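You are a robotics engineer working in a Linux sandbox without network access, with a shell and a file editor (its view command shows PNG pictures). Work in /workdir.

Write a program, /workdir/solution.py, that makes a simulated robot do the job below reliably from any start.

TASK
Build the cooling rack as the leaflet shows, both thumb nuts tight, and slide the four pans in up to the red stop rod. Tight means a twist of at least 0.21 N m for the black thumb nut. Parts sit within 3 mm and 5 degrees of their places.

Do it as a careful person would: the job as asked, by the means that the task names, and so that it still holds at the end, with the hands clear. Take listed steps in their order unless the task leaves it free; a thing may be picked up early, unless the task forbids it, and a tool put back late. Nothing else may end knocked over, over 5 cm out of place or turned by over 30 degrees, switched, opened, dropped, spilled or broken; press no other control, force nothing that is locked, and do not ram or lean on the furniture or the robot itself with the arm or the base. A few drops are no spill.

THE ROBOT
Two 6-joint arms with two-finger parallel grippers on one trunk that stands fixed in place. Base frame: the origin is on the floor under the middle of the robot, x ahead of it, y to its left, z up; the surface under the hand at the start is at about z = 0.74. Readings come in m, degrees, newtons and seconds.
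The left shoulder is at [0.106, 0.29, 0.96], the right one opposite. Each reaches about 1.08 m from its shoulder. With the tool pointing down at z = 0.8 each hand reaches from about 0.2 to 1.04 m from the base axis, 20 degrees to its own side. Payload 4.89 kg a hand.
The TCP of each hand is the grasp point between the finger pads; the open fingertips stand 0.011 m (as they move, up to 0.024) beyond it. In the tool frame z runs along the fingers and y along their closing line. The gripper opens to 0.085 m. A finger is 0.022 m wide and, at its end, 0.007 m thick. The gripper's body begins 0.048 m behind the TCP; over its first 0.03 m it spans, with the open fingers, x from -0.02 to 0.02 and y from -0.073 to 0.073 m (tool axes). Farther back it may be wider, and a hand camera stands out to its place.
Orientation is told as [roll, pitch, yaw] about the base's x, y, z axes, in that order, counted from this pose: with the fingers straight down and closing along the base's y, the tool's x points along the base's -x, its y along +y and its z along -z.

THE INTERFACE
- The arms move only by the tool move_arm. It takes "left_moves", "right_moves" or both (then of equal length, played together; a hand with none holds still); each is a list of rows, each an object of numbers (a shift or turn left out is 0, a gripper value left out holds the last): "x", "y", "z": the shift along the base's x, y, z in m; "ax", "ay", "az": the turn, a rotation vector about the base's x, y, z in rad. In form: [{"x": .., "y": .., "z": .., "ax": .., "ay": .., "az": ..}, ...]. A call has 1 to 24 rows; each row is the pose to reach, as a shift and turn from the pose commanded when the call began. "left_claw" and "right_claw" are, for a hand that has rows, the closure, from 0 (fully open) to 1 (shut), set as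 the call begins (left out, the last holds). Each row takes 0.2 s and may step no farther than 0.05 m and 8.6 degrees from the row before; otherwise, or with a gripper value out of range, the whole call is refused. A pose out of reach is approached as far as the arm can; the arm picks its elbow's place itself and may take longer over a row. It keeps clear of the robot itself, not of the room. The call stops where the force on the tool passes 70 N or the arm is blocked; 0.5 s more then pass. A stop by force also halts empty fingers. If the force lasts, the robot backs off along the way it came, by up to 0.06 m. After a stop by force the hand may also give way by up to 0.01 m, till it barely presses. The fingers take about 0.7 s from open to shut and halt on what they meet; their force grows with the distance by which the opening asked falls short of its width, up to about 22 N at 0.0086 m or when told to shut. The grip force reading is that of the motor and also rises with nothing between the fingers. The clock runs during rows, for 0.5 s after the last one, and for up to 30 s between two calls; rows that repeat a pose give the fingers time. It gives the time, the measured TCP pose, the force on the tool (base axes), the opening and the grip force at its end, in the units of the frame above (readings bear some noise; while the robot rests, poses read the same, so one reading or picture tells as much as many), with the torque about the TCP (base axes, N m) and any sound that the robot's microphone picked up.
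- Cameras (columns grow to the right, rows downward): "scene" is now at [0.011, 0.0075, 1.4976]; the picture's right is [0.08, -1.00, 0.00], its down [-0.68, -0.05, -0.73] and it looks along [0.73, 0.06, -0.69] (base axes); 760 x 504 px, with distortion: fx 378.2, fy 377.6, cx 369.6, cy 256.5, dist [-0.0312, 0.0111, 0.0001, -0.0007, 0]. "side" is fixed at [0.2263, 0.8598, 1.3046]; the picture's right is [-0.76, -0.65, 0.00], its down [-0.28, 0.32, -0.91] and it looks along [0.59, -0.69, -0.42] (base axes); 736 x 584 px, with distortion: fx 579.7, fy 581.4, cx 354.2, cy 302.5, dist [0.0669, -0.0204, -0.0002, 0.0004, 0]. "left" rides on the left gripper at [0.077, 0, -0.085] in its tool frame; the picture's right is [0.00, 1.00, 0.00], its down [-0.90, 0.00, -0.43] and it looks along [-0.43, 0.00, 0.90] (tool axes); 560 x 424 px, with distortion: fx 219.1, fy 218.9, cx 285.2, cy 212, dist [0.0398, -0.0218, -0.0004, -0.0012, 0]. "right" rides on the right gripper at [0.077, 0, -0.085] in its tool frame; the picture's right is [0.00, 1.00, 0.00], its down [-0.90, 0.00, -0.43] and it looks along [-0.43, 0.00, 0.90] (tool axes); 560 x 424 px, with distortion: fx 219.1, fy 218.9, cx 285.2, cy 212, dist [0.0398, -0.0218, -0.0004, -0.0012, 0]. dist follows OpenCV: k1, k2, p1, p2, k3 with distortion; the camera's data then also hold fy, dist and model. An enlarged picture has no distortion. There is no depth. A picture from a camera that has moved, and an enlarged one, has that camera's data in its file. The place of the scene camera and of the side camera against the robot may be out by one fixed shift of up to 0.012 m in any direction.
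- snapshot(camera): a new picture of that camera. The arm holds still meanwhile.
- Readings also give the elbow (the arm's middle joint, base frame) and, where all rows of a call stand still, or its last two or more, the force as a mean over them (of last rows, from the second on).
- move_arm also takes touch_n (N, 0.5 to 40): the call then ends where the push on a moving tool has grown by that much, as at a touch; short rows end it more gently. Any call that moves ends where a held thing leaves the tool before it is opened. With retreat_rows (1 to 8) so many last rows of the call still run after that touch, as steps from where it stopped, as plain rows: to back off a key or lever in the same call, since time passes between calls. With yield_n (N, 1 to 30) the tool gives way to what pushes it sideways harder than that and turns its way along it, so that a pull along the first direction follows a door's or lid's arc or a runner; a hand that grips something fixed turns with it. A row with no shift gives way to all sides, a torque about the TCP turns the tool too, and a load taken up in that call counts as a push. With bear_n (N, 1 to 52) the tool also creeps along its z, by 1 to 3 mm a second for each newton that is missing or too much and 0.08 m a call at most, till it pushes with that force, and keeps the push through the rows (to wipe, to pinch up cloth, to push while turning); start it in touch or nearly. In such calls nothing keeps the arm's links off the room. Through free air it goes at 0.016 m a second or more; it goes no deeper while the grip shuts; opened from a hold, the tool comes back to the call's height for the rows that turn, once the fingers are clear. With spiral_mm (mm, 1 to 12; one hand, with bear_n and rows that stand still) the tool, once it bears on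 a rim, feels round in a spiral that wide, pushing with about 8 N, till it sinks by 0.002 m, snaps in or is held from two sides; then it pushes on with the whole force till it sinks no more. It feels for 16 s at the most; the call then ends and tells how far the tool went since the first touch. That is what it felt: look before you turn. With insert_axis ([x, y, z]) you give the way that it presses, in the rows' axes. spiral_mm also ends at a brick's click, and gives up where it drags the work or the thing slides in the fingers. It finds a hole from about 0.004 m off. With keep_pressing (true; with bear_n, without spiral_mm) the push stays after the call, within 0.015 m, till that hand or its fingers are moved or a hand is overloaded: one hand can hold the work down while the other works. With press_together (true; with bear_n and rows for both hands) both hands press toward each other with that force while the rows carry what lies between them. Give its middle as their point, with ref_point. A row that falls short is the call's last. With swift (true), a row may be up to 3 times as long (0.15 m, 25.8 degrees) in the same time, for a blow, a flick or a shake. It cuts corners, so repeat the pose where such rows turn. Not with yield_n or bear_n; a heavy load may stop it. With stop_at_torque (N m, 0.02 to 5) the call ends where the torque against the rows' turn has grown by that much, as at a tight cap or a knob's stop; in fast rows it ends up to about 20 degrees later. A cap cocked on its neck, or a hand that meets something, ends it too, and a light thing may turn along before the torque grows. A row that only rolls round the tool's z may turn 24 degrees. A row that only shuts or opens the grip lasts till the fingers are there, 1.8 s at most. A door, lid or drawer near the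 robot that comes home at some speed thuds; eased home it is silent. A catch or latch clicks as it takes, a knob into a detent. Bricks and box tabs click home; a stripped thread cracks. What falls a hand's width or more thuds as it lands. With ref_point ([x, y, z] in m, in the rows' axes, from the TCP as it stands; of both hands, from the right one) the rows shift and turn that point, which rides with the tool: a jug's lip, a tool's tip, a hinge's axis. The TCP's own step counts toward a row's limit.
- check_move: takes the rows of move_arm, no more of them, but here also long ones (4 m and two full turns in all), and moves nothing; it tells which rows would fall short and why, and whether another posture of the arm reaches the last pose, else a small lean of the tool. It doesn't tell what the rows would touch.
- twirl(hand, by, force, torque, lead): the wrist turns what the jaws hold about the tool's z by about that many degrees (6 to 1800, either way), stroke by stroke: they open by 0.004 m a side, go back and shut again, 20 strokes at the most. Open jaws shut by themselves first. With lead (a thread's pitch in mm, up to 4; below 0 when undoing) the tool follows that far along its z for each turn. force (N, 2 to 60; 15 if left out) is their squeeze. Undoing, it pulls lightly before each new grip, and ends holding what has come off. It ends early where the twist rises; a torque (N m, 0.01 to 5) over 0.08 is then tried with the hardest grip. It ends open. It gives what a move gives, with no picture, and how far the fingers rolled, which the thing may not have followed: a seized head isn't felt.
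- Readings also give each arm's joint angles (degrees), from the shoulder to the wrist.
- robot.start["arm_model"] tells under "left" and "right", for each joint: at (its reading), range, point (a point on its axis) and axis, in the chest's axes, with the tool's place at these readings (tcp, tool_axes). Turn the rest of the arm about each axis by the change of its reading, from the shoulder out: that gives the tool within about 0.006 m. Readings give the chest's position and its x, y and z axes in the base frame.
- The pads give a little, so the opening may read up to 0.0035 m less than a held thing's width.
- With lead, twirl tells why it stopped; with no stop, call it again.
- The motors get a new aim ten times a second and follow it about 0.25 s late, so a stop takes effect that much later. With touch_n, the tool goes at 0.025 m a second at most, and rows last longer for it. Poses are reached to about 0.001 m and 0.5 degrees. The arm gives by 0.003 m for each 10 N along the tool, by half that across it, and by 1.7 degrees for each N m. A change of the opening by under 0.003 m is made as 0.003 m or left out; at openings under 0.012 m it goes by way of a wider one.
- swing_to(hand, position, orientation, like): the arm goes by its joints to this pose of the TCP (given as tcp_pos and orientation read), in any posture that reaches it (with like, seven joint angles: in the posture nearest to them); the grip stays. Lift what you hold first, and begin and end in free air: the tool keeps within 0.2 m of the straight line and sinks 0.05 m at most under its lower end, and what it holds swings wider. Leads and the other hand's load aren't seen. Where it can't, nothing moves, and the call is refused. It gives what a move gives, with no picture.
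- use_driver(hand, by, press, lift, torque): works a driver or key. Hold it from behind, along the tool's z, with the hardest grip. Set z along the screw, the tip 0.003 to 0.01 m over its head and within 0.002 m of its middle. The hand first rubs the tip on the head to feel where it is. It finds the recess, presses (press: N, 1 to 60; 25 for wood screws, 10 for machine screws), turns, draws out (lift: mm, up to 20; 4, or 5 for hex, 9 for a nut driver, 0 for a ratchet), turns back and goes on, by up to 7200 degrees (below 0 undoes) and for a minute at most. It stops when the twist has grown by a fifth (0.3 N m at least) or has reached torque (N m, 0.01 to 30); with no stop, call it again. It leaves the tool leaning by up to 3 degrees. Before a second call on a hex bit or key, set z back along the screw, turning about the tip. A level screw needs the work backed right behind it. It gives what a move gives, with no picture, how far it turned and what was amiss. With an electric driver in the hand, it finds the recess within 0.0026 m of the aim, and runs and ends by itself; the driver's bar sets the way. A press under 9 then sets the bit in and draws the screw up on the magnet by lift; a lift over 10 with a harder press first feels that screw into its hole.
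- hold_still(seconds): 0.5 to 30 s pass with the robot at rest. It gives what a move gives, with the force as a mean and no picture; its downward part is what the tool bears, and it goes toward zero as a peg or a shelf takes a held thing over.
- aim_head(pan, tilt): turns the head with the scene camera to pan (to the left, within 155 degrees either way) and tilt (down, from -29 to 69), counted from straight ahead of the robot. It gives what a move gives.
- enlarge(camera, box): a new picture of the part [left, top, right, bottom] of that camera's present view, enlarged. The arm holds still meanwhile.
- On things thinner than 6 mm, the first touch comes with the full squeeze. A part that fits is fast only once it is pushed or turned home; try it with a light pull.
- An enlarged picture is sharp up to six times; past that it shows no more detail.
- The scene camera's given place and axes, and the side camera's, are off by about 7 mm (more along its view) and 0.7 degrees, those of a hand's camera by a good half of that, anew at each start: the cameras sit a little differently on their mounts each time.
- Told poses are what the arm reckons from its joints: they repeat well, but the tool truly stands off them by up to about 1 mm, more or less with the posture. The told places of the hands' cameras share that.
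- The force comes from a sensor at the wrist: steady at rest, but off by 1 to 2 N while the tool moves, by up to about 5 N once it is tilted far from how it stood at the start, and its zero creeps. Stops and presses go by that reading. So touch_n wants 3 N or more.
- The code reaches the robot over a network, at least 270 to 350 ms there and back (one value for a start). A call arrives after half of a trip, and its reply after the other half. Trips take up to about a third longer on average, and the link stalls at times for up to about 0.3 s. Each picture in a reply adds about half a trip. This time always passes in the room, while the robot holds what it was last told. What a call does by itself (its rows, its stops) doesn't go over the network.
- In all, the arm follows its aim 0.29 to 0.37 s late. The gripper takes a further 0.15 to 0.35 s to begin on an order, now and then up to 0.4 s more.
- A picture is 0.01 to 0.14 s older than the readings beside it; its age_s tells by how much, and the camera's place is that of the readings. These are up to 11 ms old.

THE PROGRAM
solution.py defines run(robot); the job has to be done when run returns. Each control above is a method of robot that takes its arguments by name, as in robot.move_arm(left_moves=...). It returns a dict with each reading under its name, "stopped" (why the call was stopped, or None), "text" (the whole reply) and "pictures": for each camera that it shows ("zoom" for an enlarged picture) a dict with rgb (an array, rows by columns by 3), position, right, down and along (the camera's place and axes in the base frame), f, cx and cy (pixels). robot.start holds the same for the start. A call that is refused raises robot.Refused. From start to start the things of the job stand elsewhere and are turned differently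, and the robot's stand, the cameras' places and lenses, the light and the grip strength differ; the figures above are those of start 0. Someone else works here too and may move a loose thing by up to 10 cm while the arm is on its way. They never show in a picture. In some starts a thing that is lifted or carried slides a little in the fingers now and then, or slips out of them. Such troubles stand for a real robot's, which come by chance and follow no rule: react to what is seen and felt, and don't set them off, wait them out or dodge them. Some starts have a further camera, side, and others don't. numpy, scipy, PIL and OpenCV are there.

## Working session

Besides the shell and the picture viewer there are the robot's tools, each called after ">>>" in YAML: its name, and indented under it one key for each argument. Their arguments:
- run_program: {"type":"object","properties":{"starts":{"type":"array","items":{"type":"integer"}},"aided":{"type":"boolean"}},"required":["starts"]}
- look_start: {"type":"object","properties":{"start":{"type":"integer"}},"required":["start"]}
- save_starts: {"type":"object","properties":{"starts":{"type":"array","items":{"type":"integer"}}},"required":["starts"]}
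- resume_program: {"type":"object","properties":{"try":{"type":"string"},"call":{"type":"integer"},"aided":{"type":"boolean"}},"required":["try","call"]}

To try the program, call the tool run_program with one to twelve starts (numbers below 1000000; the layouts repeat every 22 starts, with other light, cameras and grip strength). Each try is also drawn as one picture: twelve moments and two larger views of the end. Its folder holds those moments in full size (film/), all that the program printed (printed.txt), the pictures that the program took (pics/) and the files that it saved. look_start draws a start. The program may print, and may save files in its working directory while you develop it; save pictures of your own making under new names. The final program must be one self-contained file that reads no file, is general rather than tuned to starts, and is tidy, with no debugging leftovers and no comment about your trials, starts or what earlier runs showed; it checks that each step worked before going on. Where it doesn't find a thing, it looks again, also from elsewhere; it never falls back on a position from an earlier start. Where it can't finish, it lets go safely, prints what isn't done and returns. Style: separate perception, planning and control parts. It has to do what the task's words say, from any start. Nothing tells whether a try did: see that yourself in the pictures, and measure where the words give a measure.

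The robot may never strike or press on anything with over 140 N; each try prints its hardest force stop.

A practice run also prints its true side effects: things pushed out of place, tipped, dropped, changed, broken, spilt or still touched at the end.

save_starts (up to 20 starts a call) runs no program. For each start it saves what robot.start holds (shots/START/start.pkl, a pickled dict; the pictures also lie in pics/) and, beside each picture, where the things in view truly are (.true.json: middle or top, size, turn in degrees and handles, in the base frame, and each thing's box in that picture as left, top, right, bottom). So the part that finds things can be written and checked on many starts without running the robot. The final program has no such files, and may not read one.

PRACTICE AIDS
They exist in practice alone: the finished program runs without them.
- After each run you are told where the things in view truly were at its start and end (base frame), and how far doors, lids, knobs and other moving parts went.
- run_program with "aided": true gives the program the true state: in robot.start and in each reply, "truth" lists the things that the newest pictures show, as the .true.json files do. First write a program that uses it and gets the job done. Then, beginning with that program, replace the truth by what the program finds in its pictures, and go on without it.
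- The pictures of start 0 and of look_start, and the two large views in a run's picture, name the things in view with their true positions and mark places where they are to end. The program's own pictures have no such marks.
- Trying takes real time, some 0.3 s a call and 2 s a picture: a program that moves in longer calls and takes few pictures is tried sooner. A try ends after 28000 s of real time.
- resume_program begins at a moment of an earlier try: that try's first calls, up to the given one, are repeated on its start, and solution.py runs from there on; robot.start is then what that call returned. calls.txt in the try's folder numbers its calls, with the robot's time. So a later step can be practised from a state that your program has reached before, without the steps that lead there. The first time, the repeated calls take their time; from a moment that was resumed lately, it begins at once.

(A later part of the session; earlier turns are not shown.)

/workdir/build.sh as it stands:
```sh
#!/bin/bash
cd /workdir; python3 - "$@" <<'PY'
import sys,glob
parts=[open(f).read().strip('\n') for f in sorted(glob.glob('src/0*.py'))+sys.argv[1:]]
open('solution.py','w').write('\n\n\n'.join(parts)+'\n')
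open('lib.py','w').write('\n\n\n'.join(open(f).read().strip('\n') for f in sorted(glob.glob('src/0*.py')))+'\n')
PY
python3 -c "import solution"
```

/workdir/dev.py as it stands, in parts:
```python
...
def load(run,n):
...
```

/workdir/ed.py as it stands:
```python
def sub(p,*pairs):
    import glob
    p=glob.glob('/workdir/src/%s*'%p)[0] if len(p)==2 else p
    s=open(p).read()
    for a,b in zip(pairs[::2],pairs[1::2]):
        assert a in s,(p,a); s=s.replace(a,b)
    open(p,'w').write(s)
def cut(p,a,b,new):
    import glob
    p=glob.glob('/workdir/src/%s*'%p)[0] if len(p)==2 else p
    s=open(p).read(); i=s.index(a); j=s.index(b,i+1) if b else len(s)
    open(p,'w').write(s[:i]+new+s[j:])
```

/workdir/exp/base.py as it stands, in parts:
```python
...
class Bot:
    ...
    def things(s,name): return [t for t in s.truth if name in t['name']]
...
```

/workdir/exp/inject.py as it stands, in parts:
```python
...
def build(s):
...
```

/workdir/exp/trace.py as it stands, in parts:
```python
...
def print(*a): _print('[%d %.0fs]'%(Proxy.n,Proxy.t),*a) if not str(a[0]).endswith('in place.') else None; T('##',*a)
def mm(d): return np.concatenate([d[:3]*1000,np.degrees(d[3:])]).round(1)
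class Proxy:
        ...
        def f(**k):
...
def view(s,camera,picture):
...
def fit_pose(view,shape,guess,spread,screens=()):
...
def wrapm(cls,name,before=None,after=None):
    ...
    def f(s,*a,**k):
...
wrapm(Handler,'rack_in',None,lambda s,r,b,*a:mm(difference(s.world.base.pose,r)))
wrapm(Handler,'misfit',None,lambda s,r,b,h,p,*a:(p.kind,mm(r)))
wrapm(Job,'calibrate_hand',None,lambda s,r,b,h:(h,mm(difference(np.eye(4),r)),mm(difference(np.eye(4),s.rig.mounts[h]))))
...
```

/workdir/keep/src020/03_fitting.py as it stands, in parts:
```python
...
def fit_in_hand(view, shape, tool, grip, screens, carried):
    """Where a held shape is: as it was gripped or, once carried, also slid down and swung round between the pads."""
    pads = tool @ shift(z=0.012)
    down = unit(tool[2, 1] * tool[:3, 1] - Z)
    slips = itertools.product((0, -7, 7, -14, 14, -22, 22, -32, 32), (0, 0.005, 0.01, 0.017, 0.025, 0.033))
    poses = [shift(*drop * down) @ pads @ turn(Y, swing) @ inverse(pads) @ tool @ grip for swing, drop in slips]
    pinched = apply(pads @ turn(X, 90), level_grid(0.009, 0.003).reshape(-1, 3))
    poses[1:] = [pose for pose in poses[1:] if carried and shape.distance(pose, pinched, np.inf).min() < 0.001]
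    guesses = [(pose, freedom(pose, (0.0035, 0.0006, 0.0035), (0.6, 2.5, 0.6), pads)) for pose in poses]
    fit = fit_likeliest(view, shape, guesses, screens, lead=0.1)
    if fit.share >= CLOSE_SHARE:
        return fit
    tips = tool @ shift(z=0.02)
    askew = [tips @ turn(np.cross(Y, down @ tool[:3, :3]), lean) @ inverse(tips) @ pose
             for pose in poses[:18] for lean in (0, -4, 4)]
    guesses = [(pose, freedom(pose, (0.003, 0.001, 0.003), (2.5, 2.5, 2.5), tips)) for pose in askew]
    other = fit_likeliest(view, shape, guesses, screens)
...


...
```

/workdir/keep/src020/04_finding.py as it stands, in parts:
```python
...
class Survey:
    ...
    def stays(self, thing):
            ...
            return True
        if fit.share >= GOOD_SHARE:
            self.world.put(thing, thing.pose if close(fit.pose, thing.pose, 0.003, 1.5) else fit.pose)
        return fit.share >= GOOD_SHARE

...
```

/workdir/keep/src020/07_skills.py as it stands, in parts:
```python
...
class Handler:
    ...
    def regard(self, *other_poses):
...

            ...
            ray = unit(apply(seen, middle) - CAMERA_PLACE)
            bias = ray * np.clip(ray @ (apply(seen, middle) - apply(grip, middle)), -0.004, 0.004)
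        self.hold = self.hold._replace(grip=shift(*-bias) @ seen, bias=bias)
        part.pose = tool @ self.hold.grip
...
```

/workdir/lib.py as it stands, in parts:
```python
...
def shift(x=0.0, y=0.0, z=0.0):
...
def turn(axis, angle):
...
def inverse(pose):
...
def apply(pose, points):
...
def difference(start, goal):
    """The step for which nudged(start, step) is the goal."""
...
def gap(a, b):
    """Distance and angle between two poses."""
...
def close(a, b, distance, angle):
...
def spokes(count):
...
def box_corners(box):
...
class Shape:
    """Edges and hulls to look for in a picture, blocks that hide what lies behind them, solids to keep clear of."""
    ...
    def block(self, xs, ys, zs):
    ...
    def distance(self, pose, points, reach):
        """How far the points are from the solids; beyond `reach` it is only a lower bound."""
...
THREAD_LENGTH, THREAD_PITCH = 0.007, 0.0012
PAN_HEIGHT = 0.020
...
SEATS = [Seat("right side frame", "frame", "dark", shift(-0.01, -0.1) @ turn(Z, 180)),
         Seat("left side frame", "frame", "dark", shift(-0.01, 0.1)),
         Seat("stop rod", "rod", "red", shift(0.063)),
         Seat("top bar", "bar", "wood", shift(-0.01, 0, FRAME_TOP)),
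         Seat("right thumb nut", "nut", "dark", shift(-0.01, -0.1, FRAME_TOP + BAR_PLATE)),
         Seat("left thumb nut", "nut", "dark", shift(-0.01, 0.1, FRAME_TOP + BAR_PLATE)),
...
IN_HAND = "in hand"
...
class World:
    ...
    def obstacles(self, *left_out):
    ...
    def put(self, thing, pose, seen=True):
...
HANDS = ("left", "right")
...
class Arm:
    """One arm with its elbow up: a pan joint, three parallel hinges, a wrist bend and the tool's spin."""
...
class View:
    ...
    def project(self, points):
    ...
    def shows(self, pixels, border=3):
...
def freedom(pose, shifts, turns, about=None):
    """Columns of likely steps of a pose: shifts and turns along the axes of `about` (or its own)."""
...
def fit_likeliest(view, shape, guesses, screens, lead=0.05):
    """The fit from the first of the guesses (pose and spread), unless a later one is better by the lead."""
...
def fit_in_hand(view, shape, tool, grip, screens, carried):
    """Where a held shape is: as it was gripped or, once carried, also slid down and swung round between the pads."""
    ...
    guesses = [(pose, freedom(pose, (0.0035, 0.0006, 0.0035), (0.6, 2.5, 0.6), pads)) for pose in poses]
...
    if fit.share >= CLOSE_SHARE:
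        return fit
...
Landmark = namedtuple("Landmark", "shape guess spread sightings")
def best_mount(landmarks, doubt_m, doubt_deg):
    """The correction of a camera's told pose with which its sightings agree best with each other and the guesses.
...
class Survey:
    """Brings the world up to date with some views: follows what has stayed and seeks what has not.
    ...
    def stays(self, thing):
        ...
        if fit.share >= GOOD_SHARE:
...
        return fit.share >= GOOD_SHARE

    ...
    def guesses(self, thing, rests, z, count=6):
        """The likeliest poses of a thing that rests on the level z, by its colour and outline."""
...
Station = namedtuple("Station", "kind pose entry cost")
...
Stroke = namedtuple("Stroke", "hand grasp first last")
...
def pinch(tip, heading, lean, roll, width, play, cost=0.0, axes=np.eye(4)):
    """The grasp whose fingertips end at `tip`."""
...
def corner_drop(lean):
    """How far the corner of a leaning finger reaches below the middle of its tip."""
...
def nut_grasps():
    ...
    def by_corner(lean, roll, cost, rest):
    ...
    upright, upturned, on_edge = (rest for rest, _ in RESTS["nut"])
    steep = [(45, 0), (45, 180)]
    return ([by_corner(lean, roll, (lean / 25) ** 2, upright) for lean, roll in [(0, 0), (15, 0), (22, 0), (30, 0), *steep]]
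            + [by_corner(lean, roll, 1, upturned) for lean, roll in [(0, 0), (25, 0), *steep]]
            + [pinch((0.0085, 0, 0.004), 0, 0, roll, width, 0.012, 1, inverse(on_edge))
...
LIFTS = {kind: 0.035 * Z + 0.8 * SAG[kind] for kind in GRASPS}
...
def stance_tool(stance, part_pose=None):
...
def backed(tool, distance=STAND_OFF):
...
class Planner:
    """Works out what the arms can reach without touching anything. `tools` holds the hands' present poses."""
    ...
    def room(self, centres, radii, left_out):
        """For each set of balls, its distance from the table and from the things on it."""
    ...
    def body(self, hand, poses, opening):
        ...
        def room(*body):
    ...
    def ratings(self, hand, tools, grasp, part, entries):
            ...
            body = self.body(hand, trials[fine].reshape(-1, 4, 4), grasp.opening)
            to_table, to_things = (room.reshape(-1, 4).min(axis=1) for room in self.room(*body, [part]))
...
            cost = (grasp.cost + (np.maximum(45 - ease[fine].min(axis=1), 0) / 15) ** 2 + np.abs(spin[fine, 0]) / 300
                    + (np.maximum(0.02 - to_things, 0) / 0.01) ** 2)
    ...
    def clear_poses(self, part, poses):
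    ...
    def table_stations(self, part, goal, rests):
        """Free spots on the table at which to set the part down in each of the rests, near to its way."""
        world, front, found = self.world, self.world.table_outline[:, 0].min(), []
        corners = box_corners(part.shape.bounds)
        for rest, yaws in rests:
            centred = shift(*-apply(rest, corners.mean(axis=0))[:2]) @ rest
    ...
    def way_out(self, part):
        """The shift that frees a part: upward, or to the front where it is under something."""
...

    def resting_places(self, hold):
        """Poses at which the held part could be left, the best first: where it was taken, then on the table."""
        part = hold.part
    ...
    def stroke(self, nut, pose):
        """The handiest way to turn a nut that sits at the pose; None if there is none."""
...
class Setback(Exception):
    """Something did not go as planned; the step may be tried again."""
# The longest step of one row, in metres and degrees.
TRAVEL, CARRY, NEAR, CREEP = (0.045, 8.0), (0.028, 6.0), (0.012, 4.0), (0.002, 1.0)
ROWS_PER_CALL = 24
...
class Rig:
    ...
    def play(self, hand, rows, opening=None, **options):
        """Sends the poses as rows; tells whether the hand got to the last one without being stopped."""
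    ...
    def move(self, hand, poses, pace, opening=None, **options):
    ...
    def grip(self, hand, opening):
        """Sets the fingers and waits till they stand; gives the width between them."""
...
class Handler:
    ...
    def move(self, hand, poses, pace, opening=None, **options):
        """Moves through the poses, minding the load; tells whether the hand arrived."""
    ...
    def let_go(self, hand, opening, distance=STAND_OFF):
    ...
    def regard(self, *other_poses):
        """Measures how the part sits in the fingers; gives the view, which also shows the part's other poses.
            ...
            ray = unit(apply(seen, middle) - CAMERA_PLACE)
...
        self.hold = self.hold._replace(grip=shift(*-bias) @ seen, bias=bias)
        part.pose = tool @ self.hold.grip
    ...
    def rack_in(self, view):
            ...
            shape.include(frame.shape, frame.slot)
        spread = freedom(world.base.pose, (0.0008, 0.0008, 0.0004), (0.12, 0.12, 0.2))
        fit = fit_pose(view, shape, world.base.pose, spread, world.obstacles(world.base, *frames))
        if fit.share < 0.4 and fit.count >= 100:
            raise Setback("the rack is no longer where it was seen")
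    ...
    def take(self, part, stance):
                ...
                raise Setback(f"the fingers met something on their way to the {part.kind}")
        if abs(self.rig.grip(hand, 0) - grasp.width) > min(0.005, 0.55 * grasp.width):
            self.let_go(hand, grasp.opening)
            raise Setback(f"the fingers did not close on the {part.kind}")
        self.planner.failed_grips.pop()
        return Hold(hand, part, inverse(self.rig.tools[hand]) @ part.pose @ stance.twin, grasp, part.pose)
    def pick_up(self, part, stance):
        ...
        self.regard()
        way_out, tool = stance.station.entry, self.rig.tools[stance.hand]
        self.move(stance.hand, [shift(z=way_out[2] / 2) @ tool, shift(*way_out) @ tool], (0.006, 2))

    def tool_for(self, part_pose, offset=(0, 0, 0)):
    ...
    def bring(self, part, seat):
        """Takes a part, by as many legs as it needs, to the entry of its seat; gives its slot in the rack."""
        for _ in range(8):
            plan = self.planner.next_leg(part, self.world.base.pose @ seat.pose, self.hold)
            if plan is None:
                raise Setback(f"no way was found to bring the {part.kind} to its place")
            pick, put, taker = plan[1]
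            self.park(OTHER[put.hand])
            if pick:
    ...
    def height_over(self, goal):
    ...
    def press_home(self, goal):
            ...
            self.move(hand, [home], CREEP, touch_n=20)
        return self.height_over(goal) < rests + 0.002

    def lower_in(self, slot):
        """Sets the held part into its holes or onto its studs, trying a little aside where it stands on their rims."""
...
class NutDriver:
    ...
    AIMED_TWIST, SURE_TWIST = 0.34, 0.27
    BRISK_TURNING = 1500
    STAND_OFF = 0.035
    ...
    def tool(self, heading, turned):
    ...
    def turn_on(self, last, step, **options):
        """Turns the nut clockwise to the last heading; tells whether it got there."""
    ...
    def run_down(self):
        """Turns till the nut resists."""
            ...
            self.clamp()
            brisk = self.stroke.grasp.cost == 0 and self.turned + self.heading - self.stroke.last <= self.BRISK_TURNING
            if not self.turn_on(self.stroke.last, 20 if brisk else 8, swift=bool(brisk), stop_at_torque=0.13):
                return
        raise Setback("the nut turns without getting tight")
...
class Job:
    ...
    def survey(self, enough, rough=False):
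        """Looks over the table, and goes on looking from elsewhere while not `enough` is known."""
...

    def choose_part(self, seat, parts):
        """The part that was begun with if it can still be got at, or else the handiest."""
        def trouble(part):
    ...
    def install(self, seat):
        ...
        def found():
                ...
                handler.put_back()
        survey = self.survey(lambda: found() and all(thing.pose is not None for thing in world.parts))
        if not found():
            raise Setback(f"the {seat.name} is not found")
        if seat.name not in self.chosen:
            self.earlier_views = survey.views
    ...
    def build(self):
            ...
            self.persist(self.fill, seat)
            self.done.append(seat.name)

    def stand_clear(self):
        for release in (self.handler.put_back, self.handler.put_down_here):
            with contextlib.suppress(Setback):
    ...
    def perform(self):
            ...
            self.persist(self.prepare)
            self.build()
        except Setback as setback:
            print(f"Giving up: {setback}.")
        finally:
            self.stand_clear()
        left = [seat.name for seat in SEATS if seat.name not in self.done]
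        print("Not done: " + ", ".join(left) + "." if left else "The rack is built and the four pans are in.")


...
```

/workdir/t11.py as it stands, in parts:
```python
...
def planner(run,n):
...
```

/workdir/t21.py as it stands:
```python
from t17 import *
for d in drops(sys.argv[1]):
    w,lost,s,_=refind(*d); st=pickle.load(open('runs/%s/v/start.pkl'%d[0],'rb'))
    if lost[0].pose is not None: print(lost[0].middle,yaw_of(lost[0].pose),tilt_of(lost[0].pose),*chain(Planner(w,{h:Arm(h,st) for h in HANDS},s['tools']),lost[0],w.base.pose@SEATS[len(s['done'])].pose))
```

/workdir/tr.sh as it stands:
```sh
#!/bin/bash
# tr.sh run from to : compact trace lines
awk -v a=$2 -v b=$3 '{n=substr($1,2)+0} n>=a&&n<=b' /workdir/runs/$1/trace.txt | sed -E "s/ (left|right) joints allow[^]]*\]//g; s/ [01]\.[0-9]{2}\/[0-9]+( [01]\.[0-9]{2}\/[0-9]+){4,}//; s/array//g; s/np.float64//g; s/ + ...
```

```bash
cd /workdir && python - <<'E'
from ed import *
sub('05','''            to_table, to_things = (room.reshape(-1, 4).min(axis=1) for room in self.room(*body, [part]))
''','''            to_table, to_things = (room.reshape(-1, 4).min(axis=1) for room in self.room(*body, [part]))
            to_things = np.minimum(to_things, self.room(*self.body(hand, tools[fine], grasp.width), [part])[1])
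''')
sub('04','''            self.world.put(thing, thing.pose if close(fit.pose, thing.pose, 0.003, 1.5) else fit.pose)
''','''            play = (0.01, 3) if thing is self.world.base else (0.003, 1.5)
            self.world.put(thing, thing.pose if close(fit.pose, thing.pose, *play) else fit.pose)
''')
sub('07','''            bias = ray * np.clip(ray @ (apply(seen, middle) - apply(grip, middle)), -0.004, 0.004)
''','''            excess = ray @ (apply(seen, middle) - apply(grip, middle))
            bias = ray * (excess if abs(excess) < 0.0025 else 0.0)
''')
sub('03','''    fit = fit_likeliest(view, shape, guesses, screens, lead=0.1)
''','''    unmoved = [] if carried else [(poses[0], guesses[0][1] / 3)]
    fit = fit_likeliest(view, shape, unmoved + guesses, screens, lead=0.1)
''')
E
./build.sh exp/trace.py; python t21.py 020_start35; ./tr.sh 020_start35 216 420 '##|rack_in|misfit' 130 | head -40
python - <<'E'
import re,glob
from collections import defaultdict
import numpy as np
D=defaultdict(list)
for r in glob.glob('runs/01[6-9]*')+glob.glob('runs/02*'):
    try: L=open(r+'/trace.txt').read().split('\n')
    except: continue
    for i,l in enumerate(L[:-3]):
        m=re.search(r"locate \('(\w+)'",l)
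        if m and "touch_n" in L[i+1] and 'regard' in L[i+3]: D[m[1]].append(float(re.search(r' w ([\d.]+)',L[i+2])[1])*1000)
for k,v in D.items(): print(k,len(v),np.sort(v)[:4],np.median(v),np.sort(v)[-14:])
E
```

```text
start35 197 ['nut'] 5s [ 812 -336  745] t0 m0.73
[ 0.81 -0.34  0.75] 0.22102143112153727 0.039670353384949036 r16>seat(t0) 15s
[218 515s] rack_in [ 1.1 1.7 0.1 0. -0. 0.5] 0.70/81
[218 515s] misfit (nut ([-0.4 -0.4 -0.3 -0.1 0.4 -0.5])) 0.99/111 0.70/81
[221 527s] rack_in [-0.2 1. -0.1 0. -0. 0.1] 0.68/343
[325 779s] rack_in [-0. -2.4 -0.3 0.1 -0.1 0.1] 0.50/90
[325 779s] misfit (nut ([-3.8 -0.4 0.6 0.4 -1.1 -0.1])) 0.91/111 0.95/112 0.50/90
[325 779s] ## Trying again: the nut took 0.34 N m and sits 3.9 mm off its place.
[327 782s] ## Trying again: the nut is not on its stud.
[345 818s] rack_in raised [0.19/545]
[345 818s] ## Trying again: the rack is no longer where it was seen.
[367 868s] ## Trying again: the nut no longer lies as it was seen.
[384 919s] ## Trying again: the nut no longer lies as it was seen.
[395 955s] ## Trying again: the nut no longer lies as it was seen.
[415 1013s] ## Giving up: the nut no longer lies as it was seen.
[416 1020s] ## Not done: left thumb nut lower black pan lower silver pan upper black pan upper silver pan.
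frame 139 [11.5 11.5 11.5 11.5] 11.6 [11.7 11.7 11.7 11.7 11.8 11.8 11.8 11.8 11.8 11.8 52.  52.  52.1 52.1]
rod 45 [11.1 11.1 11.2 11.2] 11.5 [11.7 11.7 11.7 11.7 11.7 11.7 11.7 11.7 11.7 11.7 11.8 11.8 12.  12. ]
bar 38 [15.8 15.9 15.9 15.9] 16.0 [16.  16.  16.  16.  16.1 16.1 16.1 16.1 16.1 16.1 16.1 16.1 16.1 16.1]
nut 83 [25.9 25.9 25.9 25.9] 27.3 [28.  28.  28.1 28.1 28.1 28.1 28.1 28.1 28.1 28.1 28.1 28.1 28.2 32.8]
pan 96 [3.4 3.4 3.4 3.4] 3.6 [3.6 3.7 3.7 3.7 3.7 3.7 3.7 3.7 3.7 3.7 3.7 3.7 3.7 3.7]
```

```bash
cd /workdir
cat > t22.py <<'E'
from dev import *
import sys
for r in sorted(glob.glob('runs/'+sys.argv[1])):
    run=r[5:]; out=[]
    have=sorted(int(f.split('/')[-1][:-4]) for f in glob.glob(r+'/v/[0-9]*.pkl'))
    for n in sorted(int(f.split('/')[-1][1:-4]) for f in glob.glob(r+'/v/s[0-9]*.pkl')):
        a=[k for k in have if k>n]
        while a and load(run,a[0])[0].camera!='scene': a.pop(0)
        if len(a)<2: continue
        (v1,w,s),(v2,_,_)=load(run,a[0]),load(run,a[1])
        S=Survey(w,[v1,v2]); f=S.fit(w.base,w.base.pose); out.append('%.2f'%f.share)
    print(run,*out,flush=True)
E
python t22.py '020*'
```

```text
020_start30 1.00 0.81 0.81 0.82 0.86 0.86 0.84 0.82 0.84 0.83
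020_start31 1.00 0.85 0.88 0.88 0.91 0.89 0.88 0.87 0.87 0.83
020_start32 1.00 0.80 0.78 0.78 0.82 0.83 0.82 0.83 0.83 0.84 0.81
020_start33 1.00 0.80 0.78 0.79 0.79 0.79 0.79 0.78 0.82 0.84 0.84 0.83 0.83 0.83 0.83 0.83 0.83 0.82
020_start34 1.00 0.84 0.87 0.88 0.89 0.88 0.88 0.88 0.86 0.83
020_start35 1.00 0.81 0.82 0.83 0.86 0.84 0.85 0.40 0.30 0.18 0.19 0.25
020_start36 1.00 0.81 0.78 0.81 0.84 0.84 0.84 0.83 0.83 0.82
020_start37 1.00 0.84 0.86 0.87 0.89 0.88 0.88 0.87 0.87 0.83
020_start38 1.00 0.86 0.86 0.86 0.89 0.88 0.89 0.89 0.87 0.87 0.84 0.83
020_start39 1.00 0.85 0.88 0.89 0.91 0.89 0.87 0.87 0.85 0.83
020_start40 1.00 0.81 0.76 0.78 0.82 0.82 0.83 0.83 0.84 0.79
020_start41 1.00 0.84 0.82 0.83 0.87 0.87 0.86 0.82 0.82 0.79
```

```bash
cd /workdir && ./tr.sh 020_start34 225 275 '.' 210 | sed -E 's/\[0\.[0-9]+ -?0\.[0-9]+ 0\.[0-9]+\]//' | head -45; grep -c "stop_at_torque.*stopped" runs/017*/trace.txt runs/020*/trace.txt | sed 's/runs.//; s/.trace.txt//' | tr '\n' ' '
```

```text
[225 516s] mv l 1  [-0.1 -22.2 28.1] F [0.6 0.7 4.0] M [-0.06 0.04 0.01] w 0.0268 29.7
[226 517s] mv l 1  [0.0 -22.0 24.7] F [-0.3 0.6 2.7] M [-0.1 -0.06 -0.01] w 0.0268 29.8
[227 518s] mv l 1  [0.0 -22.1 22.0] F [0.4 0.5 3.4] M [-0.07 -0.05 0.02] w 0.0268 30.0
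[228 520s] mv l 1  [0.0 -22.0 19.1] F [0.1 0.6 2.5] M [-0.15 -0.03 0.0] w 0.0268 30.0
[229 521s] mv l 1  [0.0 -22.0 19.1] F [-0.3 0.3 0.4] M [-0.06 -0.02 -0.02] w 0.0408 0.0
[230 522s] mv l 1  [0.0 -22.0 19.1] F [-0.1 0.0 -0.2] M [-0.01 -0.03 0.0] w 0.0408 0.1
[231 524s] mv l 1  [0.0 -22.0 19.1] F [-0.2 0.0 -0.1] M [-0.02 -0.03 0.0] w 0.0408 0.2
[231 524s] pull_tight (0.014539691182335696 (103.62839686212232)) 
[232 525s] mv l 1  [0.0 -22.0 19.1] F [0.1 0.4 -0.3] M [-0.07 -0.01 -0.01] w 0.0408 0.0
[233 526s] mv l 2 {swift: True}  [-0.2 -21.9 39.9] F [-0.5 0.7 -0.1] M [-0.11 -0.08 -0.06] w 0.0408 0.1
[234 528s] mv l 1  [-0.2 -21.9 39.8] F [-1.1 1.0 0.3] M [-0.11 -0.09 -0.06] w 0.0276 29.8
[235 535s] mv l 17 {swift: False stop_at_torque: 0.13}  [0.2 -21.7 -95.3] F [-1.0 -1.3 0.7] M [0.29 -0.24 0.12] w 0.0276 30.1
[236 536s] mv l 1  [0.2 -21.7 -95.3] F [-1.6 -1.5 0.4] M [0.23 -0.24 0.08] w 0.0404 0.0
[237 539s] mv l 9 {swift: True}  [0.0 -22.0 39.9] F [-0.4 0.3 -0.5] M [-0.05 -0.06 -0.03] w 0.0404 0.0
[238 541s] mv l 1  [0.0 -22.0 39.8] F [0.1 0.4 -0.2] M [-0.08 -0.03 -0.03] w 0.0276 29.8
[239 547s] mv l 17 {swift: False stop_at_torque: 0.13}  [0.2 -21.9 -95.1] F [-0.6 -1.1 -0.6] M [0.17 -0.09 0.07] w 0.0276 30.1
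[240 549s] mv l 1  [0.2 -21.9 -95.1] F [-1.4 -1.4 -1.0] M [0.14 -0.18 0.07] w 0.0404 0.0
[241 552s] mv l 9 {swift: True}  [-0.1 -21.9 40.1] F [0.1 0.8 0.1] M [-0.13 0.02 -0.04] w 0.0404 0.1
[242 553s] mv l 1  [0.0 -21.9 39.9] F [0.7 0.3 0.2] M [-0.07 0.0 -0.02] w 0.0276 29.8
[243 558s] mv l 17 {swift: False stop_at_torque: 0.13}  [0.1 -21.8 -61.8] F [-2.4 -1.1 2.2] M [0.11 -0.04 0.03] w 0.0276 29.3 stopped in row 15: the torque grew by the amount asked; the co
[244 559s] mv l 1  [0.0 -21.8 -61.7] F [-1.2 -0.9 -0.1] M [0.1 -0.18 0.08] w 0.0404 0.0
[245 562s] mv l 7 {swift: True}  [-0.2 -22.0 40.1] F [0.0 0.3 -0.2] M [-0.06 0.0 -0.01] w 0.0404 0.0
[246 563s] mv l 1  [-0.1 -22.0 40.0] F [-0.1 -0.1 -0.4] M [0.0 -0.03 -0.01] w 0.0404 0.1
[247 564s] mv l 1  [-0.1 -22.0 40.0] F [-0.4 -0.1 -0.6] M [0.0 -0.07 -0.01] w 0.0404 0.1
[248 565s] mv l 1  [-0.1 -22.0 40.0] F [-0.1 0.0 -0.7] M [0.0 -0.04 -0.01] w 0.0404 0.1
[249 566s] mv l 1  [-0.2 -22.0 40.0] F [0.7 -0.5 0.0] M [0.02 0.0 0.02] w 0.028 30.2
[250 568s] mv l 1  [-0.1 -22.2 37.2] F [-0.1 1.8 3.0] M [-0.11 0.0 -0.02] w 0.028 29.6
[251 569s] mv l 1  [0.0 -22.3 34.2] F [-0.6 0.4 2.2] M [-0.03 -0.08 0.0] w 0.028 29.8
[252 570s] mv l 1  [0.1 -22.2 31.0] F [0.0 0.5 2.2] M [-0.06 -0.06 0.01] w 0.028 29.7
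[253 571s] mv l 1  [0.1 -22.3 28.2] F [0.6 0.7 3.2] M [-0.02 0.02 0.01] w 0.028 30.0
[254 572s] mv l 1  [0.2 -22.1 24.9] F [0.3 0.3 2.7] M [-0.06 0.01 0.03] w 0.028 29.8
[255 573s] mv l 1  [-0.1 -22.0 22.1] F [0.5 0.9 3.0] M [0.11 0.01 0.04] w 0.028 29.4
[256 575s] mv l 1  [0.0 -22.1 18.8] F [0.5 0.3 3.1] M [0.05 -0.01 0.04] w 0.028 30.2
[257 576s] mv l 1  [0.3 -21.7 18.7] F [-0.8 -0.6 0.0] M [0.07 -0.12 0.02] w 0.04 0.1
[258 577s] mv l 1  [0.3 -21.7 18.7] F [-0.2 -0.4 -0.3] M [0.04 -0.05 0.01] w 0.04 0.1
[259 578s] mv l 1  [0.3 -21.7 18.7] F [-0.5 -0.1 -0.6] M [0.01 -0.12 -0.01] w 0.04 0.0
[259 578s] pull_tight (0.028879335850712576 (496.3317150724822)) 
[260 580s] mv l 1  [0.3 -21.7 18.7] F [-0.6 -0.2 -0.3] M [0.02 -0.1 0.0] w 0.04 0.1
[261 581s] mv l 2 {swift: True}  [-0.3 -22.1 40.1] F [0.0 0.5 -0.2] M [-0.07 0.0 -0.03] w 0.04 0.0
[262 583s] mv l 1  [-0.3 -22.2 40.0] F [1.0 0.4 0.1] M [-0.06 -0.01 -0.03] w 0.026 29.9
[263 586s] mv l 17 {swift: False stop_at_torque: 0.13}  [0.1 -22.0 -29.9] F [-1.9 0.2 -0.5] M [0.07 -0.12 -0.01] w 0.026 29.7 stopped in row 10: the torque grew by the amount asked; the co
[264 588s] mv l 1  [0.1 -22.0 -29.8] F [-0.5 0.0 -0.3] M [-0.01 -0.1 0.01] w 0.04 0.1
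[265 590s] mv l 5 {swift: True}  [-0.1 -21.8 40.1] F [0.2 0.6 -0.4] M [-0.08 0.02 -0.04] w 0.04 0.1
[266 591s] mv l 1  [-0.1 -21.8 40.0] F [-0.2 0.6 -0.5] M [-0.08 -0.04 -0.05] w 0.04 0.0
[267 592s] mv l 1  [-0.1 -21.8 40.0] F [0.2 0.5 -0.4] M [-0.07 0.02 -0.03] w 0.04 0.0
017_start11:2 017_start12:3 017_start13:2 017_start14:3 017_start15:2 017_start16:3 017_start17:3 017_start18:3 017_start19:3 017_start20:5 017_start21:4 017_start8:2 020_start30:2 020_start31:2 020_start32:3 020_start33:1 020_start34:13 020_start35:3 020_start36:2 020_start37:2 020_start38:3 020_start39:2 020_start40:3 020_start41:6 
```

```bash
cd /workdir && python - <<'E'
from ed import *
sub('05','''    def resting_places(self, hold):
''','''    def side_step(self, part):
        """The least level shift that gets a part out from under the rims of the pans on the table."""
        pans = [pan for pan in self.world.parts if pan.kind == "pan" and pan.seen and pan.carrier is None]
        steps = np.vstack([0 * X, 0.005 * spokes(16), 0.01 * spokes(16)])
        rising = apply(part.pose, part.shape.points) + np.linspace(0.004, PAN_HEIGHT, 9)[:, None, None] * Z
        free = [all(pan.shape.distance(pan.pose, rising + step, 0.01).min() > 0.001 for pan in pans) for step in steps]
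        return steps[np.argmax(free)]

    def resting_places(self, hold):
''')
sub('07','''        if abs(self.rig.grip(hand, 0) - grasp.width) > min(0.005, 0.55 * grasp.width):
            self.let_go(hand, grasp.opening)
            raise Setback(f"the fingers did not close on the {part.kind}")
''','''        if not -0.0012 < grasp.width - self.rig.grip(hand, 0) < min(0.005, 0.55 * grasp.width):
            self.let_go(hand, grasp.opening)
            raise Setback(f"the fingers did not close on the {part.kind} alone")
''','''        way_out, tool = stance.station.entry, self.rig.tools[stance.hand]
        self.move(stance.hand, [shift(z=way_out[2] / 2) @ tool, shift(*way_out) @ tool], (0.006, 2))
''','''        way_out, tool = stance.station.entry, shift(*self.planner.side_step(part)) @ self.rig.tools[stance.hand]
        self.move(stance.hand, [shift(*step) @ tool for step in (0.001 * Z, way_out[2] / 2 * Z, way_out)], LIFT)
''','''        spread = freedom(world.base.pose, (0.0008, 0.0008, 0.0004), (0.12, 0.12, 0.2))
        fit = fit_pose(view, shape, world.base.pose, spread, world.obstacles(world.base, *frames))
''','''        doubts = [((0.0008, 0.0008, 0.0004), (0.12, 0.12, 0.2)), ((0.005, 0.005, 0.0004), (0.12, 0.12, 1.5))]
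        guesses = [(world.base.pose, freedom(world.base.pose, *doubt)) for doubt in doubts]
        fit = fit_likeliest(view, shape, guesses, world.obstacles(world.base, *frames), lead=0.2)
''','''        return self.height_over(goal) < rests + 0.002

''','''        return self.height_over(goal) < rests + 0.002 and (self.hold.part.kind != "nut" or self.on_thread(goal))

    def on_thread(self, goal):
        """Whether the nut has come down to its thread; it may have been pushed up between the fingers instead."""
        try:
            self.regard()
        except Setback:
            return False
        return self.height_over(goal) < THREAD_LENGTH + 0.0015

''','''            brisk = self.stroke.grasp.cost == 0 and self.turned + self.heading - self.stroke.last <= self.BRISK_TURNING
            if not self.turn_on(self.stroke.last, 20 if brisk else 8, swift=bool(brisk), stop_at_torque=0.13):
''','''            upright = self.stroke.grasp.cost == 0
            early = bool(self.turned + self.heading - self.stroke.last <= self.FREE_TURNING)
            brisk, torque = upright and early, 0.13 if upright else 0.22 if early else 0.16
            if not self.turn_on(self.stroke.last, 20 if brisk else 8, swift=brisk, stop_at_torque=torque):
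''','BRISK_TURNING','FREE_TURNING','''            for _ in range(8):
                self.run_down()''','''            for _ in range(12):
                self.run_down()''')
sub('08','''        if not found():
            raise Setback(f"the {seat.name} is not found")
''','''        self.check_rack()
        if not found():
            raise Setback(f"the {seat.name} is not found")
''','''    def choose_part(self, seat, parts):
''','''    def check_rack(self):
        if not self.world.base.seen:
            raise Setback("the rack is not seen as it was built")

    def choose_part(self, seat, parts):
''','''            self.done.append(seat.name)
''','''            self.done.append(seat.name)
        self.survey(lambda: self.world.base.seen)
        self.check_rack()
''','''lambda: found() and all(thing.pose is not None for thing in world.parts))''','''lambda: world.base.seen and found() and all(part.pose is not None for part in world.parts))''',
'''            self.build()
        except Setback as setback:
            print(f"Giving up: {setback}.")
        finally:
            self.stand_clear()
        left = [seat.name for seat in SEATS if seat.name not in self.done]
        print("Not done: " + ", ".join(left) + "." if left else "The rack is built and the four pans are in.")
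''','''            self.build()
            print("The rack is built and the four pans are in.")
        except Setback as setback:
            left = [seat.name for seat in SEATS if seat.name not in self.done] or ["the last check"]
            print(f"Giving up: {setback}. Not done: {', '.join(left)}.")
        finally:
            self.stand_clear()
''')
sub('exp/trace.py',"wrapm(Handler,'misfit'","wrapm(Handler,'press_home',None,lambda s,r,b,g:(s.hold.part.kind,r,'h=%.1f'%(1000*s.height_over(g))))\nwrapm(Handler,'misfit'")
E
./build.sh exp/trace.py
python - <<'E'
from dev import *
v,w,s=load('020_start35',203); st=pickle.load(open('runs/020_start35/v/start.pkl','rb'))
P=Planner(w,{h:Arm(h,st) for h in HANDS},s['tools'])
for p in w.parts:
    c=p.carrier; p.carrier=IN_HAND; print(p.kind,P.side_step(p)*1000); p.carrier=c
v,w,s=load('020_start30',124); h=s['hold']; p=w.things[h[1]]; T=s['tools'][h[0]]
f=fit_in_hand(v,p.shape,T,h[2],w.obstacles(p),False); print(f[1:],mm(difference(h[2],inverse(T)@f.pose)))
E
ls runs/020_start35/v/s*; sed -n '195,199p' runs/020_start35/calls.txt | cut -c1-100; cat exp/inject.py
```

```text
frame [0. 0. 0.]
frame [0. 0. 0.]
rod [0. 0. 0.]
bar [0. 0. 0.]
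nut [0. 0. 0.]
nut [-4.62  1.91  0.  ]
pan [0. 0. 0.]
pan [0. 0. 0.]
pan [0. 0. 0.]
pan [0. 0. 0.]
(0.8266666666666667, 75) [-0.09 -0.3  -0.14  0.02  0.11 -0.02]
runs/020_start35/v/s112.pkl
runs/020_start35/v/s185.pkl
runs/020_start35/v/s197.pkl
runs/020_start35/v/s31.pkl
runs/020_start35/v/s327.pkl
runs/020_start35/v/s345.pkl
runs/020_start35/v/s367.pkl
runs/020_start35/v/s384.pkl
runs/020_start35/v/s395.pkl
runs/020_start35/v/s59.pkl
runs/020_start35/v/s76.pkl
runs/020_start35/v/s94.pkl
runs/020_start35/v/start.pkl
195 460.4 s move_arm
196 462.2 s move_arm
197 464.4 s move_arm
198 468.2 s move_arm
199 468.5 s enlarge
# fault injection: opens the hand within a few seconds of a lift
DROPS={'frame':1,'rod':1}
CHANCE={'frame':0.65,'rod':0.8}; Job.TRIES=4
LAST_STEP=3
SKIP_TIGHTEN=True
def setup(robot):
    global RNG
    RNG=np.random.default_rng(int(np.sum(robot.start['pictures']['scene']['rgb'],dtype=np.int64)))
_play=Rig.play; _take=Handler.take; FUSE=[None]
def take(s,part,stance):
    FUSE[0]=None
    h=_take(s,part,stance)
    if DROPS.get(part.kind,0)>0 and RNG.random()<CHANCE.get(part.kind,0.5): FUSE[0]=int(RNG.integers(8,24))
    return h
Handler.take=take
def play(s,hand,rows,opening=None,**o):
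    h=JOB.handler.load(hand)
    if h and not o and FUSE[0] is not None:
        k=FUSE[0]; FUSE[0]-=len(rows)
        if FUSE[0]<=0:
            FUSE[0]=None; DROPS[h.part.kind]-=1
            _play(s,hand,rows[:k]); rest=rows[k:k+2] or [rows[k-1]]
            _play(s,hand,rest,h.grasp.width+0.012); _play(s,hand,[rest[-1]]*2,0)
            print('DROP',h.part.kind,(place(s.tools[hand]@h.grip)*1000).astype(int)); return False
    return _play(s,hand,rows,opening,**o)
Rig.play=play
if SKIP_TIGHTEN: NutDriver.tighten=lambda s:0.0
def build(s):
    for seat in SEATS[len(s.done):LAST_STEP]:
        s.persist(s.fill,seat); s.done.append(seat.name)
Job.build=build
```

```bash
cd /workdir && python - <<'E'
from ed import *
sub('06','TRAVEL, CARRY, NEAR, CREEP = (0.045, 8.0), (0.028, 6.0), (0.012, 4.0), (0.002, 1.0)','TRAVEL, CARRY, NEAR, GENTLE, CREEP = (0.045, 8.0), (0.028, 6.0), (0.012, 4.0), (0.006, 2.0), (0.002, 1.0)')
sub('07','way_out)], LIFT)','way_out)], GENTLE)')
E
echo "RESUME='/workdir/runs/020_start35/v/s197.pkl'" > exp/res.py; ./build.sh exp/trace.py exp/res.py
cat > lint.py <<'E'
import ast,builtins,re,sys,collections
src=open('lib.py').read(); t=ast.parse(src)
stored={n.id for n in ast.walk(t) if isinstance(n,ast.Name) and isinstance(n.ctx,ast.Store)}|{n.name for n in ast.walk(t) if isinstance(n,(ast.FunctionDef,ast.ClassDef))}|{n.arg for n in ast.walk(t) if isinstance(n,ast.arg)}|{(a.asname or a.name) for n in ast.walk(t) if isinstance(n,(ast.Import,ast.ImportFrom)) for a in n.names}|{n.name for n in ast.walk(t) if isinstance(n,ast.ExceptHandler) and n.name}
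loaded={n.id for n in ast.walk(t) if isinstance(n,ast.Name) and isinstance(n.ctx,ast.Load)}
attrs={n.attr for n in ast.walk(t) if isinstance(n,ast.Attribute) and isinstance(n.ctx,ast.Load)}
print('undefined',loaded-stored-set(dir(builtins))); print('unused',stored-loaded-attrs)
print('long',sum(len(l)>120 for l in src.split('\n')))
E
python lint.py
```

```text
undefined set()
unused {'__init__', '_'}
long 23
```

>>> resume_program:
  try: "runs/020_start35"
  call: 197

```text
start 35: the program ran to its end; ended at 919 s after 183 calls; force stops 0; side effects: none; picture: runs/021_start35/film.png
truly, at the start (base frame, m): side frame middle [0.798, 0.435, 0.857], turned -89.0 degrees; side frame middle [0.799, 0.375, 0.857], turned -89.0 degrees; red stop rod middle [0.678, 0.403, 0.838], turned 1.0 degrees; wooden top bar middle [0.743, -0.432, 0.754], turned 8.0 degrees; black bun pan middle [0.676, -0.252, 0.75], turned -85.0 degrees; silver bun pan middle [0.89, -0.287, 0.75], turned -91.0 degrees; black bun pan middle [0.933, 0.202, 0.75], turned -84.0 degrees; silver bun pan middle [0.685, 0.107, 0.75], turned -76.0 degrees; black thumb nut middle [0.768, -0.555, 0.747], turned 92.0 degrees; black thumb nut middle [0.842, -0.541, 0.747], turned -1.0 degrees; wooden frame holder middle [0.763, 0.405, 0.751], turned -89.0 degrees
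truly, at the end (base frame, m): side frame middle [0.86, 0.044, 0.855], turned -90.0 degrees; side frame middle [0.86, -0.144, 0.855], turned 90.0 degrees; red stop rod middle [0.933, -0.05, 0.836], turned -44.0 degrees; wooden top bar middle [0.86, -0.05, 0.959], turned 90.0 degrees; black bun pan middle [0.861, -0.05, 0.8], turned -90.0 degrees; silver bun pan middle [0.861, -0.05, 0.914], turned -90.0 degrees; black bun pan middle [0.861, -0.049, 0.876], turned -90.0 degrees; silver bun pan middle [0.862, -0.05, 0.838], turned -90.0 degrees; black thumb nut middle [0.86, 0.05, 0.96], turned -47.0 degrees; black thumb nut middle [0.86, -0.149, 0.96], turned 75.0 degrees
[308 742s] The left thumb nut is tight at 0.37 N m.
[380 918s] The rack is built and the four pans are in.
real 590 cpu 27
```

```bash
cd /workdir; cat src/00*.py | head -30; grep -nE '^.{121,}$' src/*.py | sed 's/^src.\(..\)[^:]*/\1/'
```

```text
"""Builds the cooling rack of the leaflet and slides the four pans in."""
import contextlib
import copy
import itertools
import math
from collections import namedtuple
from functools import cached_property, partial
from operator import itemgetter

import cv2
import numpy as np
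from scipy import ndimage
from scipy.optimize import least_squares
from scipy.spatial.distance import cdist
from scipy.spatial.transform import Rotation

# ======================================================================================
# Geometry: poses are 4 x 4 matrices, lengths are in metres, angles in degrees
# ======================================================================================

X, Y, Z = np.eye(3)
TOOL_DOWN = np.diag([-1.0, 1.0, -1.0, 1.0])


def unit(v):
    v = np.asarray(v, float)
    return v / np.maximum(np.linalg.norm(v, axis=-1, keepdims=True), 1e-12)


def norm(v):
01:249:                     np.array([(x, y, 0) for x in np.linspace(-0.011, 0.011, 23) for y in np.linspace(-0.06, 0.06, 31)]),
01:343:        return min([lowest - self.table_z] + [shape.distance(at, points, 0.03).min() for shape, at in self.obstacles(part)])
02:35:    shape = Shape().block((-0.021, 0.021), (-0.075, 0.075), (-0.08, -0.04)).block((-0.044, 0.044), (-0.044, 0.044), (-0.3, -0.075))
02:37:        for half, inner, outer, back, front in ((0.0125, -0.001, 0.01, 0.02, -0.002), (0.015, -0.001, 0.024, 0.045, 0.015),
04:11:         "frame": [(shift(z=0.012) @ turn(X, -92), range(0, 360, 8)), (shift(z=0.0242) @ turn(X, 90), range(0, 360, 8))],
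04:54:        cv2.fillConvexPoly(canvas, cv2.convexHull(np.rint(np.clip(polygon, -2e3, 2e3) * 16).astype(np.int32)), 1, shift=4)
04:123:        return max(self.views, key=lambda view: np.mean([view.shows(view.project(points), border) for border in (3, 40)]))
05:39:        grasps += [pinch((0, 0, depth + corner_drop(lean)), heading, lean, 0, width, 0.014, 3, shift(z=z) @ turn(X, angle))
05:54:    grasps = [pinch((0, y, BAR_PLATE + 0.0025 + corner_drop(lean)), 90, lean, 0, 0.016, 0.02, abs(lean - 25) / 40 - 30 * y)
05:57:        grasps += [pinch((0, y, depth + corner_drop(lean)), heading, lean, 0, 0.028, 0.016, 3, shift(z=0.014) @ turn(Y, angle))
05:71:    return ([by_corner(lean, roll, (lean / 25) ** 2, upright) for lean, roll in [(0, 0), (15, 0), (22, 0), (30, 0), *steep]]
05:291:            stations = [Station("table", pose, LIFTS[part.kind], 6 + 3 * gap(part.pose, pose)[0] + 2.5 * gap(pose, goal)[0])
05:292:                        for pose in self.clear_poses(part, poses) if min(map(world.from_edge, apply(pose, corners))) > 0.005]
05:329:        bodies = [self.body(stance.hand, np.array([stance_tool(stance), backed(stance_tool(stance))]), stance.grasp.opening)
05:334:        """For each hand and grasp: the least cost of getting the part home, where to bring it next, and who takes over."""
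05:376:        stations = [Station("table", hold.origin, LIFTS[part.kind], 0), *self.table_stations(part, part.pose, RESTS[part.kind])]
05:411:                    options.append((600 / span + grasp.cost, Stroke(hand, grasp, run.mean() + span / 2, run.mean() - span / 2)))
07:79:        doubts = [((0.003, 0.003, 0.0007), (0.3, 0.3, 1.5)), ((0.005, 0.005, 0.003), (2, 2, 4)), ((0.005, 0.005, 0.004), (7, 7, 7))]
07:135:        guesses = [(guess, freedom(guess, [shifts] * 3, [turns] * 3)) for shifts, turns in ((0.0007, 0.4), (0.003, 1.5))]
07:394:        arrived = self.rig.play(hand, [self.tool(heading, self.turned + self.heading - heading) for heading in headings],
08:101:                    self.rig.mounts[hand], (pose,), miss = best_mount([Landmark(base.shape, guess, spread, sightings)], 0.006, 0.5)
08:120:        landmarks = {thing: landmark._replace(guess=shift(z=rise) @ landmark.guess) for thing, landmark in landmarks.items()}
08:135:            return (3 * gap(part.pose, goal)[0] + plan[0]) * (part is not self.chosen.get(seat.name)) if plan else np.inf
```

```bash
cd /workdir && python - <<'E'
from ed import *
sub('01','''                     np.array([(x, y, 0) for x in np.linspace(-0.011, 0.011, 23) for y in np.linspace(-0.06, 0.06, 31)]),
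                     0.045)}''','''                     np.mgrid[-0.011:0.011:23j, -0.06:0.06:31j, 0:1].reshape(3, -1).T, 0.045)}''',
'''        return min([lowest - self.table_z] + [shape.distance(at, points, 0.03).min() for shape, at in self.obstacles(part)])
''','''        to_things = [shape.distance(at, points, 0.03).min() for shape, at in self.obstacles(part)]
        return min([lowest - self.table_z, *to_things])
''')
sub('02','''    shape = Shape().block((-0.021, 0.021), (-0.075, 0.075), (-0.08, -0.04)).block((-0.044, 0.044), (-0.044, 0.044), (-0.3, -0.075))
''','''    shape = Shape().block((-0.021, 0.021), (-0.075, 0.075), (-0.08, -0.04))
    shape.block((-0.044, 0.044), (-0.044, 0.044), (-0.3, -0.075))
''','''0.02, -0.002), (0.015, -0.001, 0.024, 0.045, 0.015),
''','''0.02, -0.002),
                                                (0.015, -0.001, 0.024, 0.045, 0.015),
''')
sub('04','''range(0, 360, 8)), (shift(z=0.0242)''','''range(0, 360, 8)),
                   (shift(z=0.0242)''',
'''        cv2.fillConvexPoly(canvas, cv2.convexHull(np.rint(np.clip(polygon, -2e3, 2e3) * 16).astype(np.int32)), 1, shift=4)
''','''        sixteenths = np.rint(np.clip(polygon, -2e3, 2e3) * 16).astype(np.int32)
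        cv2.fillConvexPoly(canvas, cv2.convexHull(sixteenths), 1, shift=4)
''','''        return max(self.views, key=lambda view: np.mean([view.shows(view.project(points), border) for border in (3, 40)]))
''','''        return max(self.views,
                   key=lambda view: np.mean([view.shows(view.project(points), border) for border in (3, 40)]))
''')
sub('05','''        grasps += [pinch((0, 0, depth + corner_drop(lean)), heading, lean, 0, width, 0.014, 3, shift(z=z) @ turn(X, angle))
                   for angle, z, depth, width in ((90, 0.0858, 0.007, 0.0405), (-90, 0.0918, -0.02, 0.0525))]
''','''        for angle, z, depth, width in ((90, 0.0858, 0.007, 0.0405), (-90, 0.0918, -0.02, 0.0525)):
            tip = (0, 0, depth + corner_drop(lean))
            grasps.append(pinch(tip, heading, lean, 0, width, 0.014, 3, shift(z=z) @ turn(X, angle)))
''','''90, lean, 0, 0.016, 0.02, abs(lean - 25) / 40 - 30 * y)
              for y, lean in''','''90, lean, 0, 0.016, 0.02,
                    abs(lean - 25) / 40 - 30 * y) for y, lean in''',
'''        grasps += [pinch((0, y, depth + corner_drop(lean)), heading, lean, 0, 0.028, 0.016, 3, shift(z=0.014) @ turn(Y, angle))
                   for angle, y, depth in ((90, -0.03, -0.011), (90, 0.03, -0.011), (180, -0.03, -0.004))]
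''','''        for angle, y, depth in ((90, -0.03, -0.011), (90, 0.03, -0.011), (180, -0.03, -0.004)):
            tip = (0, y, depth + corner_drop(lean))
            grasps.append(pinch(tip, heading, lean, 0, 0.028, 0.016, 3, shift(z=0.014) @ turn(Y, angle)))
''','''    steep = [(45, 0), (45, 180)]
    return ([by_corner(lean, roll, (lean / 25) ** 2, upright) for lean, roll in [(0, 0), (15, 0), (22, 0), (30, 0), *steep]]
''','''    slight, steep = [(0, 0), (15, 0), (22, 0), (30, 0)], [(45, 0), (45, 180)]
    return ([by_corner(lean, roll, (lean / 25) ** 2, upright) for lean, roll in slight + steep]
''','''            stations = [Station("table", pose, LIFTS[part.kind], 6 + 3 * gap(part.pose, pose)[0] + 2.5 * gap(pose, goal)[0])
                        for pose in self.clear_poses(part, poses) if min(map(world.from_edge, apply(pose, corners))) > 0.005]
''','''            stations = [Station("table", pose, lift, 6 + 3 * gap(part.pose, pose)[0] + 2.5 * gap(pose, goal)[0])
                        for pose in self.clear_poses(part, poses)
                        if min(map(world.from_edge, apply(pose, corners))) > 0.005]
''','''        corners = box_corners(part.shape.bounds)
        for rest, yaws in rests:''','''        corners, lift = box_corners(part.shape.bounds), LIFTS[part.kind]
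        for rest, yaws in rests:''',
'''        bodies = [self.body(stance.hand, np.array([stance_tool(stance), backed(stance_tool(stance))]), stance.grasp.opening)
                  for stance in (giver, taker)]
''','''        bodies = [self.body(each.hand, np.array([stance_tool(each), backed(stance_tool(each))]), each.grasp.opening)
                  for each in (giver, taker)]
''','the least cost of getting the part home, where to bring it next, and who takes over.','the least cost of getting the part home, its next stop, and who takes over.',
'''LIFTS[part.kind], 0), *self.table_stations(''','''LIFTS[part.kind], 0),
                    *self.table_stations(''',
'''                    options.append((600 / span + grasp.cost, Stroke(hand, grasp, run.mean() + span / 2, run.mean() - span / 2)))
''','''                    stroke = Stroke(hand, grasp, run.mean() + span / 2, run.mean() - span / 2)
                    options.append((600 / span + grasp.cost, stroke))
''')
sub('07','''(2, 2, 4)), ((0.005, 0.005, 0.004), (7, 7, 7))]''','''(2, 2, 4)),
                  ((0.005, 0.005, 0.004), (7, 7, 7))]''',
'''[turns] * 3)) for shifts, turns in''','''[turns] * 3))
                   for shifts, turns in''',
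'''        arrived = self.rig.play(hand, [self.tool(heading, self.turned + self.heading - heading) for heading in headings],
                                **options)
''','''        rows = [self.tool(heading, self.turned + self.heading - heading) for heading in headings]
        arrived = self.rig.play(hand, rows, **options)
''')
sub('08','''                    self.rig.mounts[hand], (pose,), miss = best_mount([Landmark(base.shape, guess, spread, sightings)], 0.006, 0.5)
''','''                    landmark = Landmark(base.shape, guess, spread, sightings)
                    self.rig.mounts[hand], (pose,), miss = best_mount([landmark], 0.006, 0.5)
''','''@ landmark.guess) for thing, landmark in landmarks.items()}''','''@ landmark.guess)
                     for thing, landmark in landmarks.items()}''',
'''            return (3 * gap(part.pose, goal)[0] + plan[0]) * (part is not self.chosen.get(seat.name)) if plan else np.inf
''','''            if plan is None:
                return np.inf
            return 0 if part is self.chosen.get(seat.name) else 3 * gap(part.pose, goal)[0] + plan[0]
''')
E
./build.sh exp/trace.py; python lint.py; rm -rf keep/src022; cp -r src keep/src022; df -h /workdir | tail -1
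```

```text
undefined set()
unused {'__init__', '_'}
long 0
/dev/vda        252G  6.3G   75G   8% /
```

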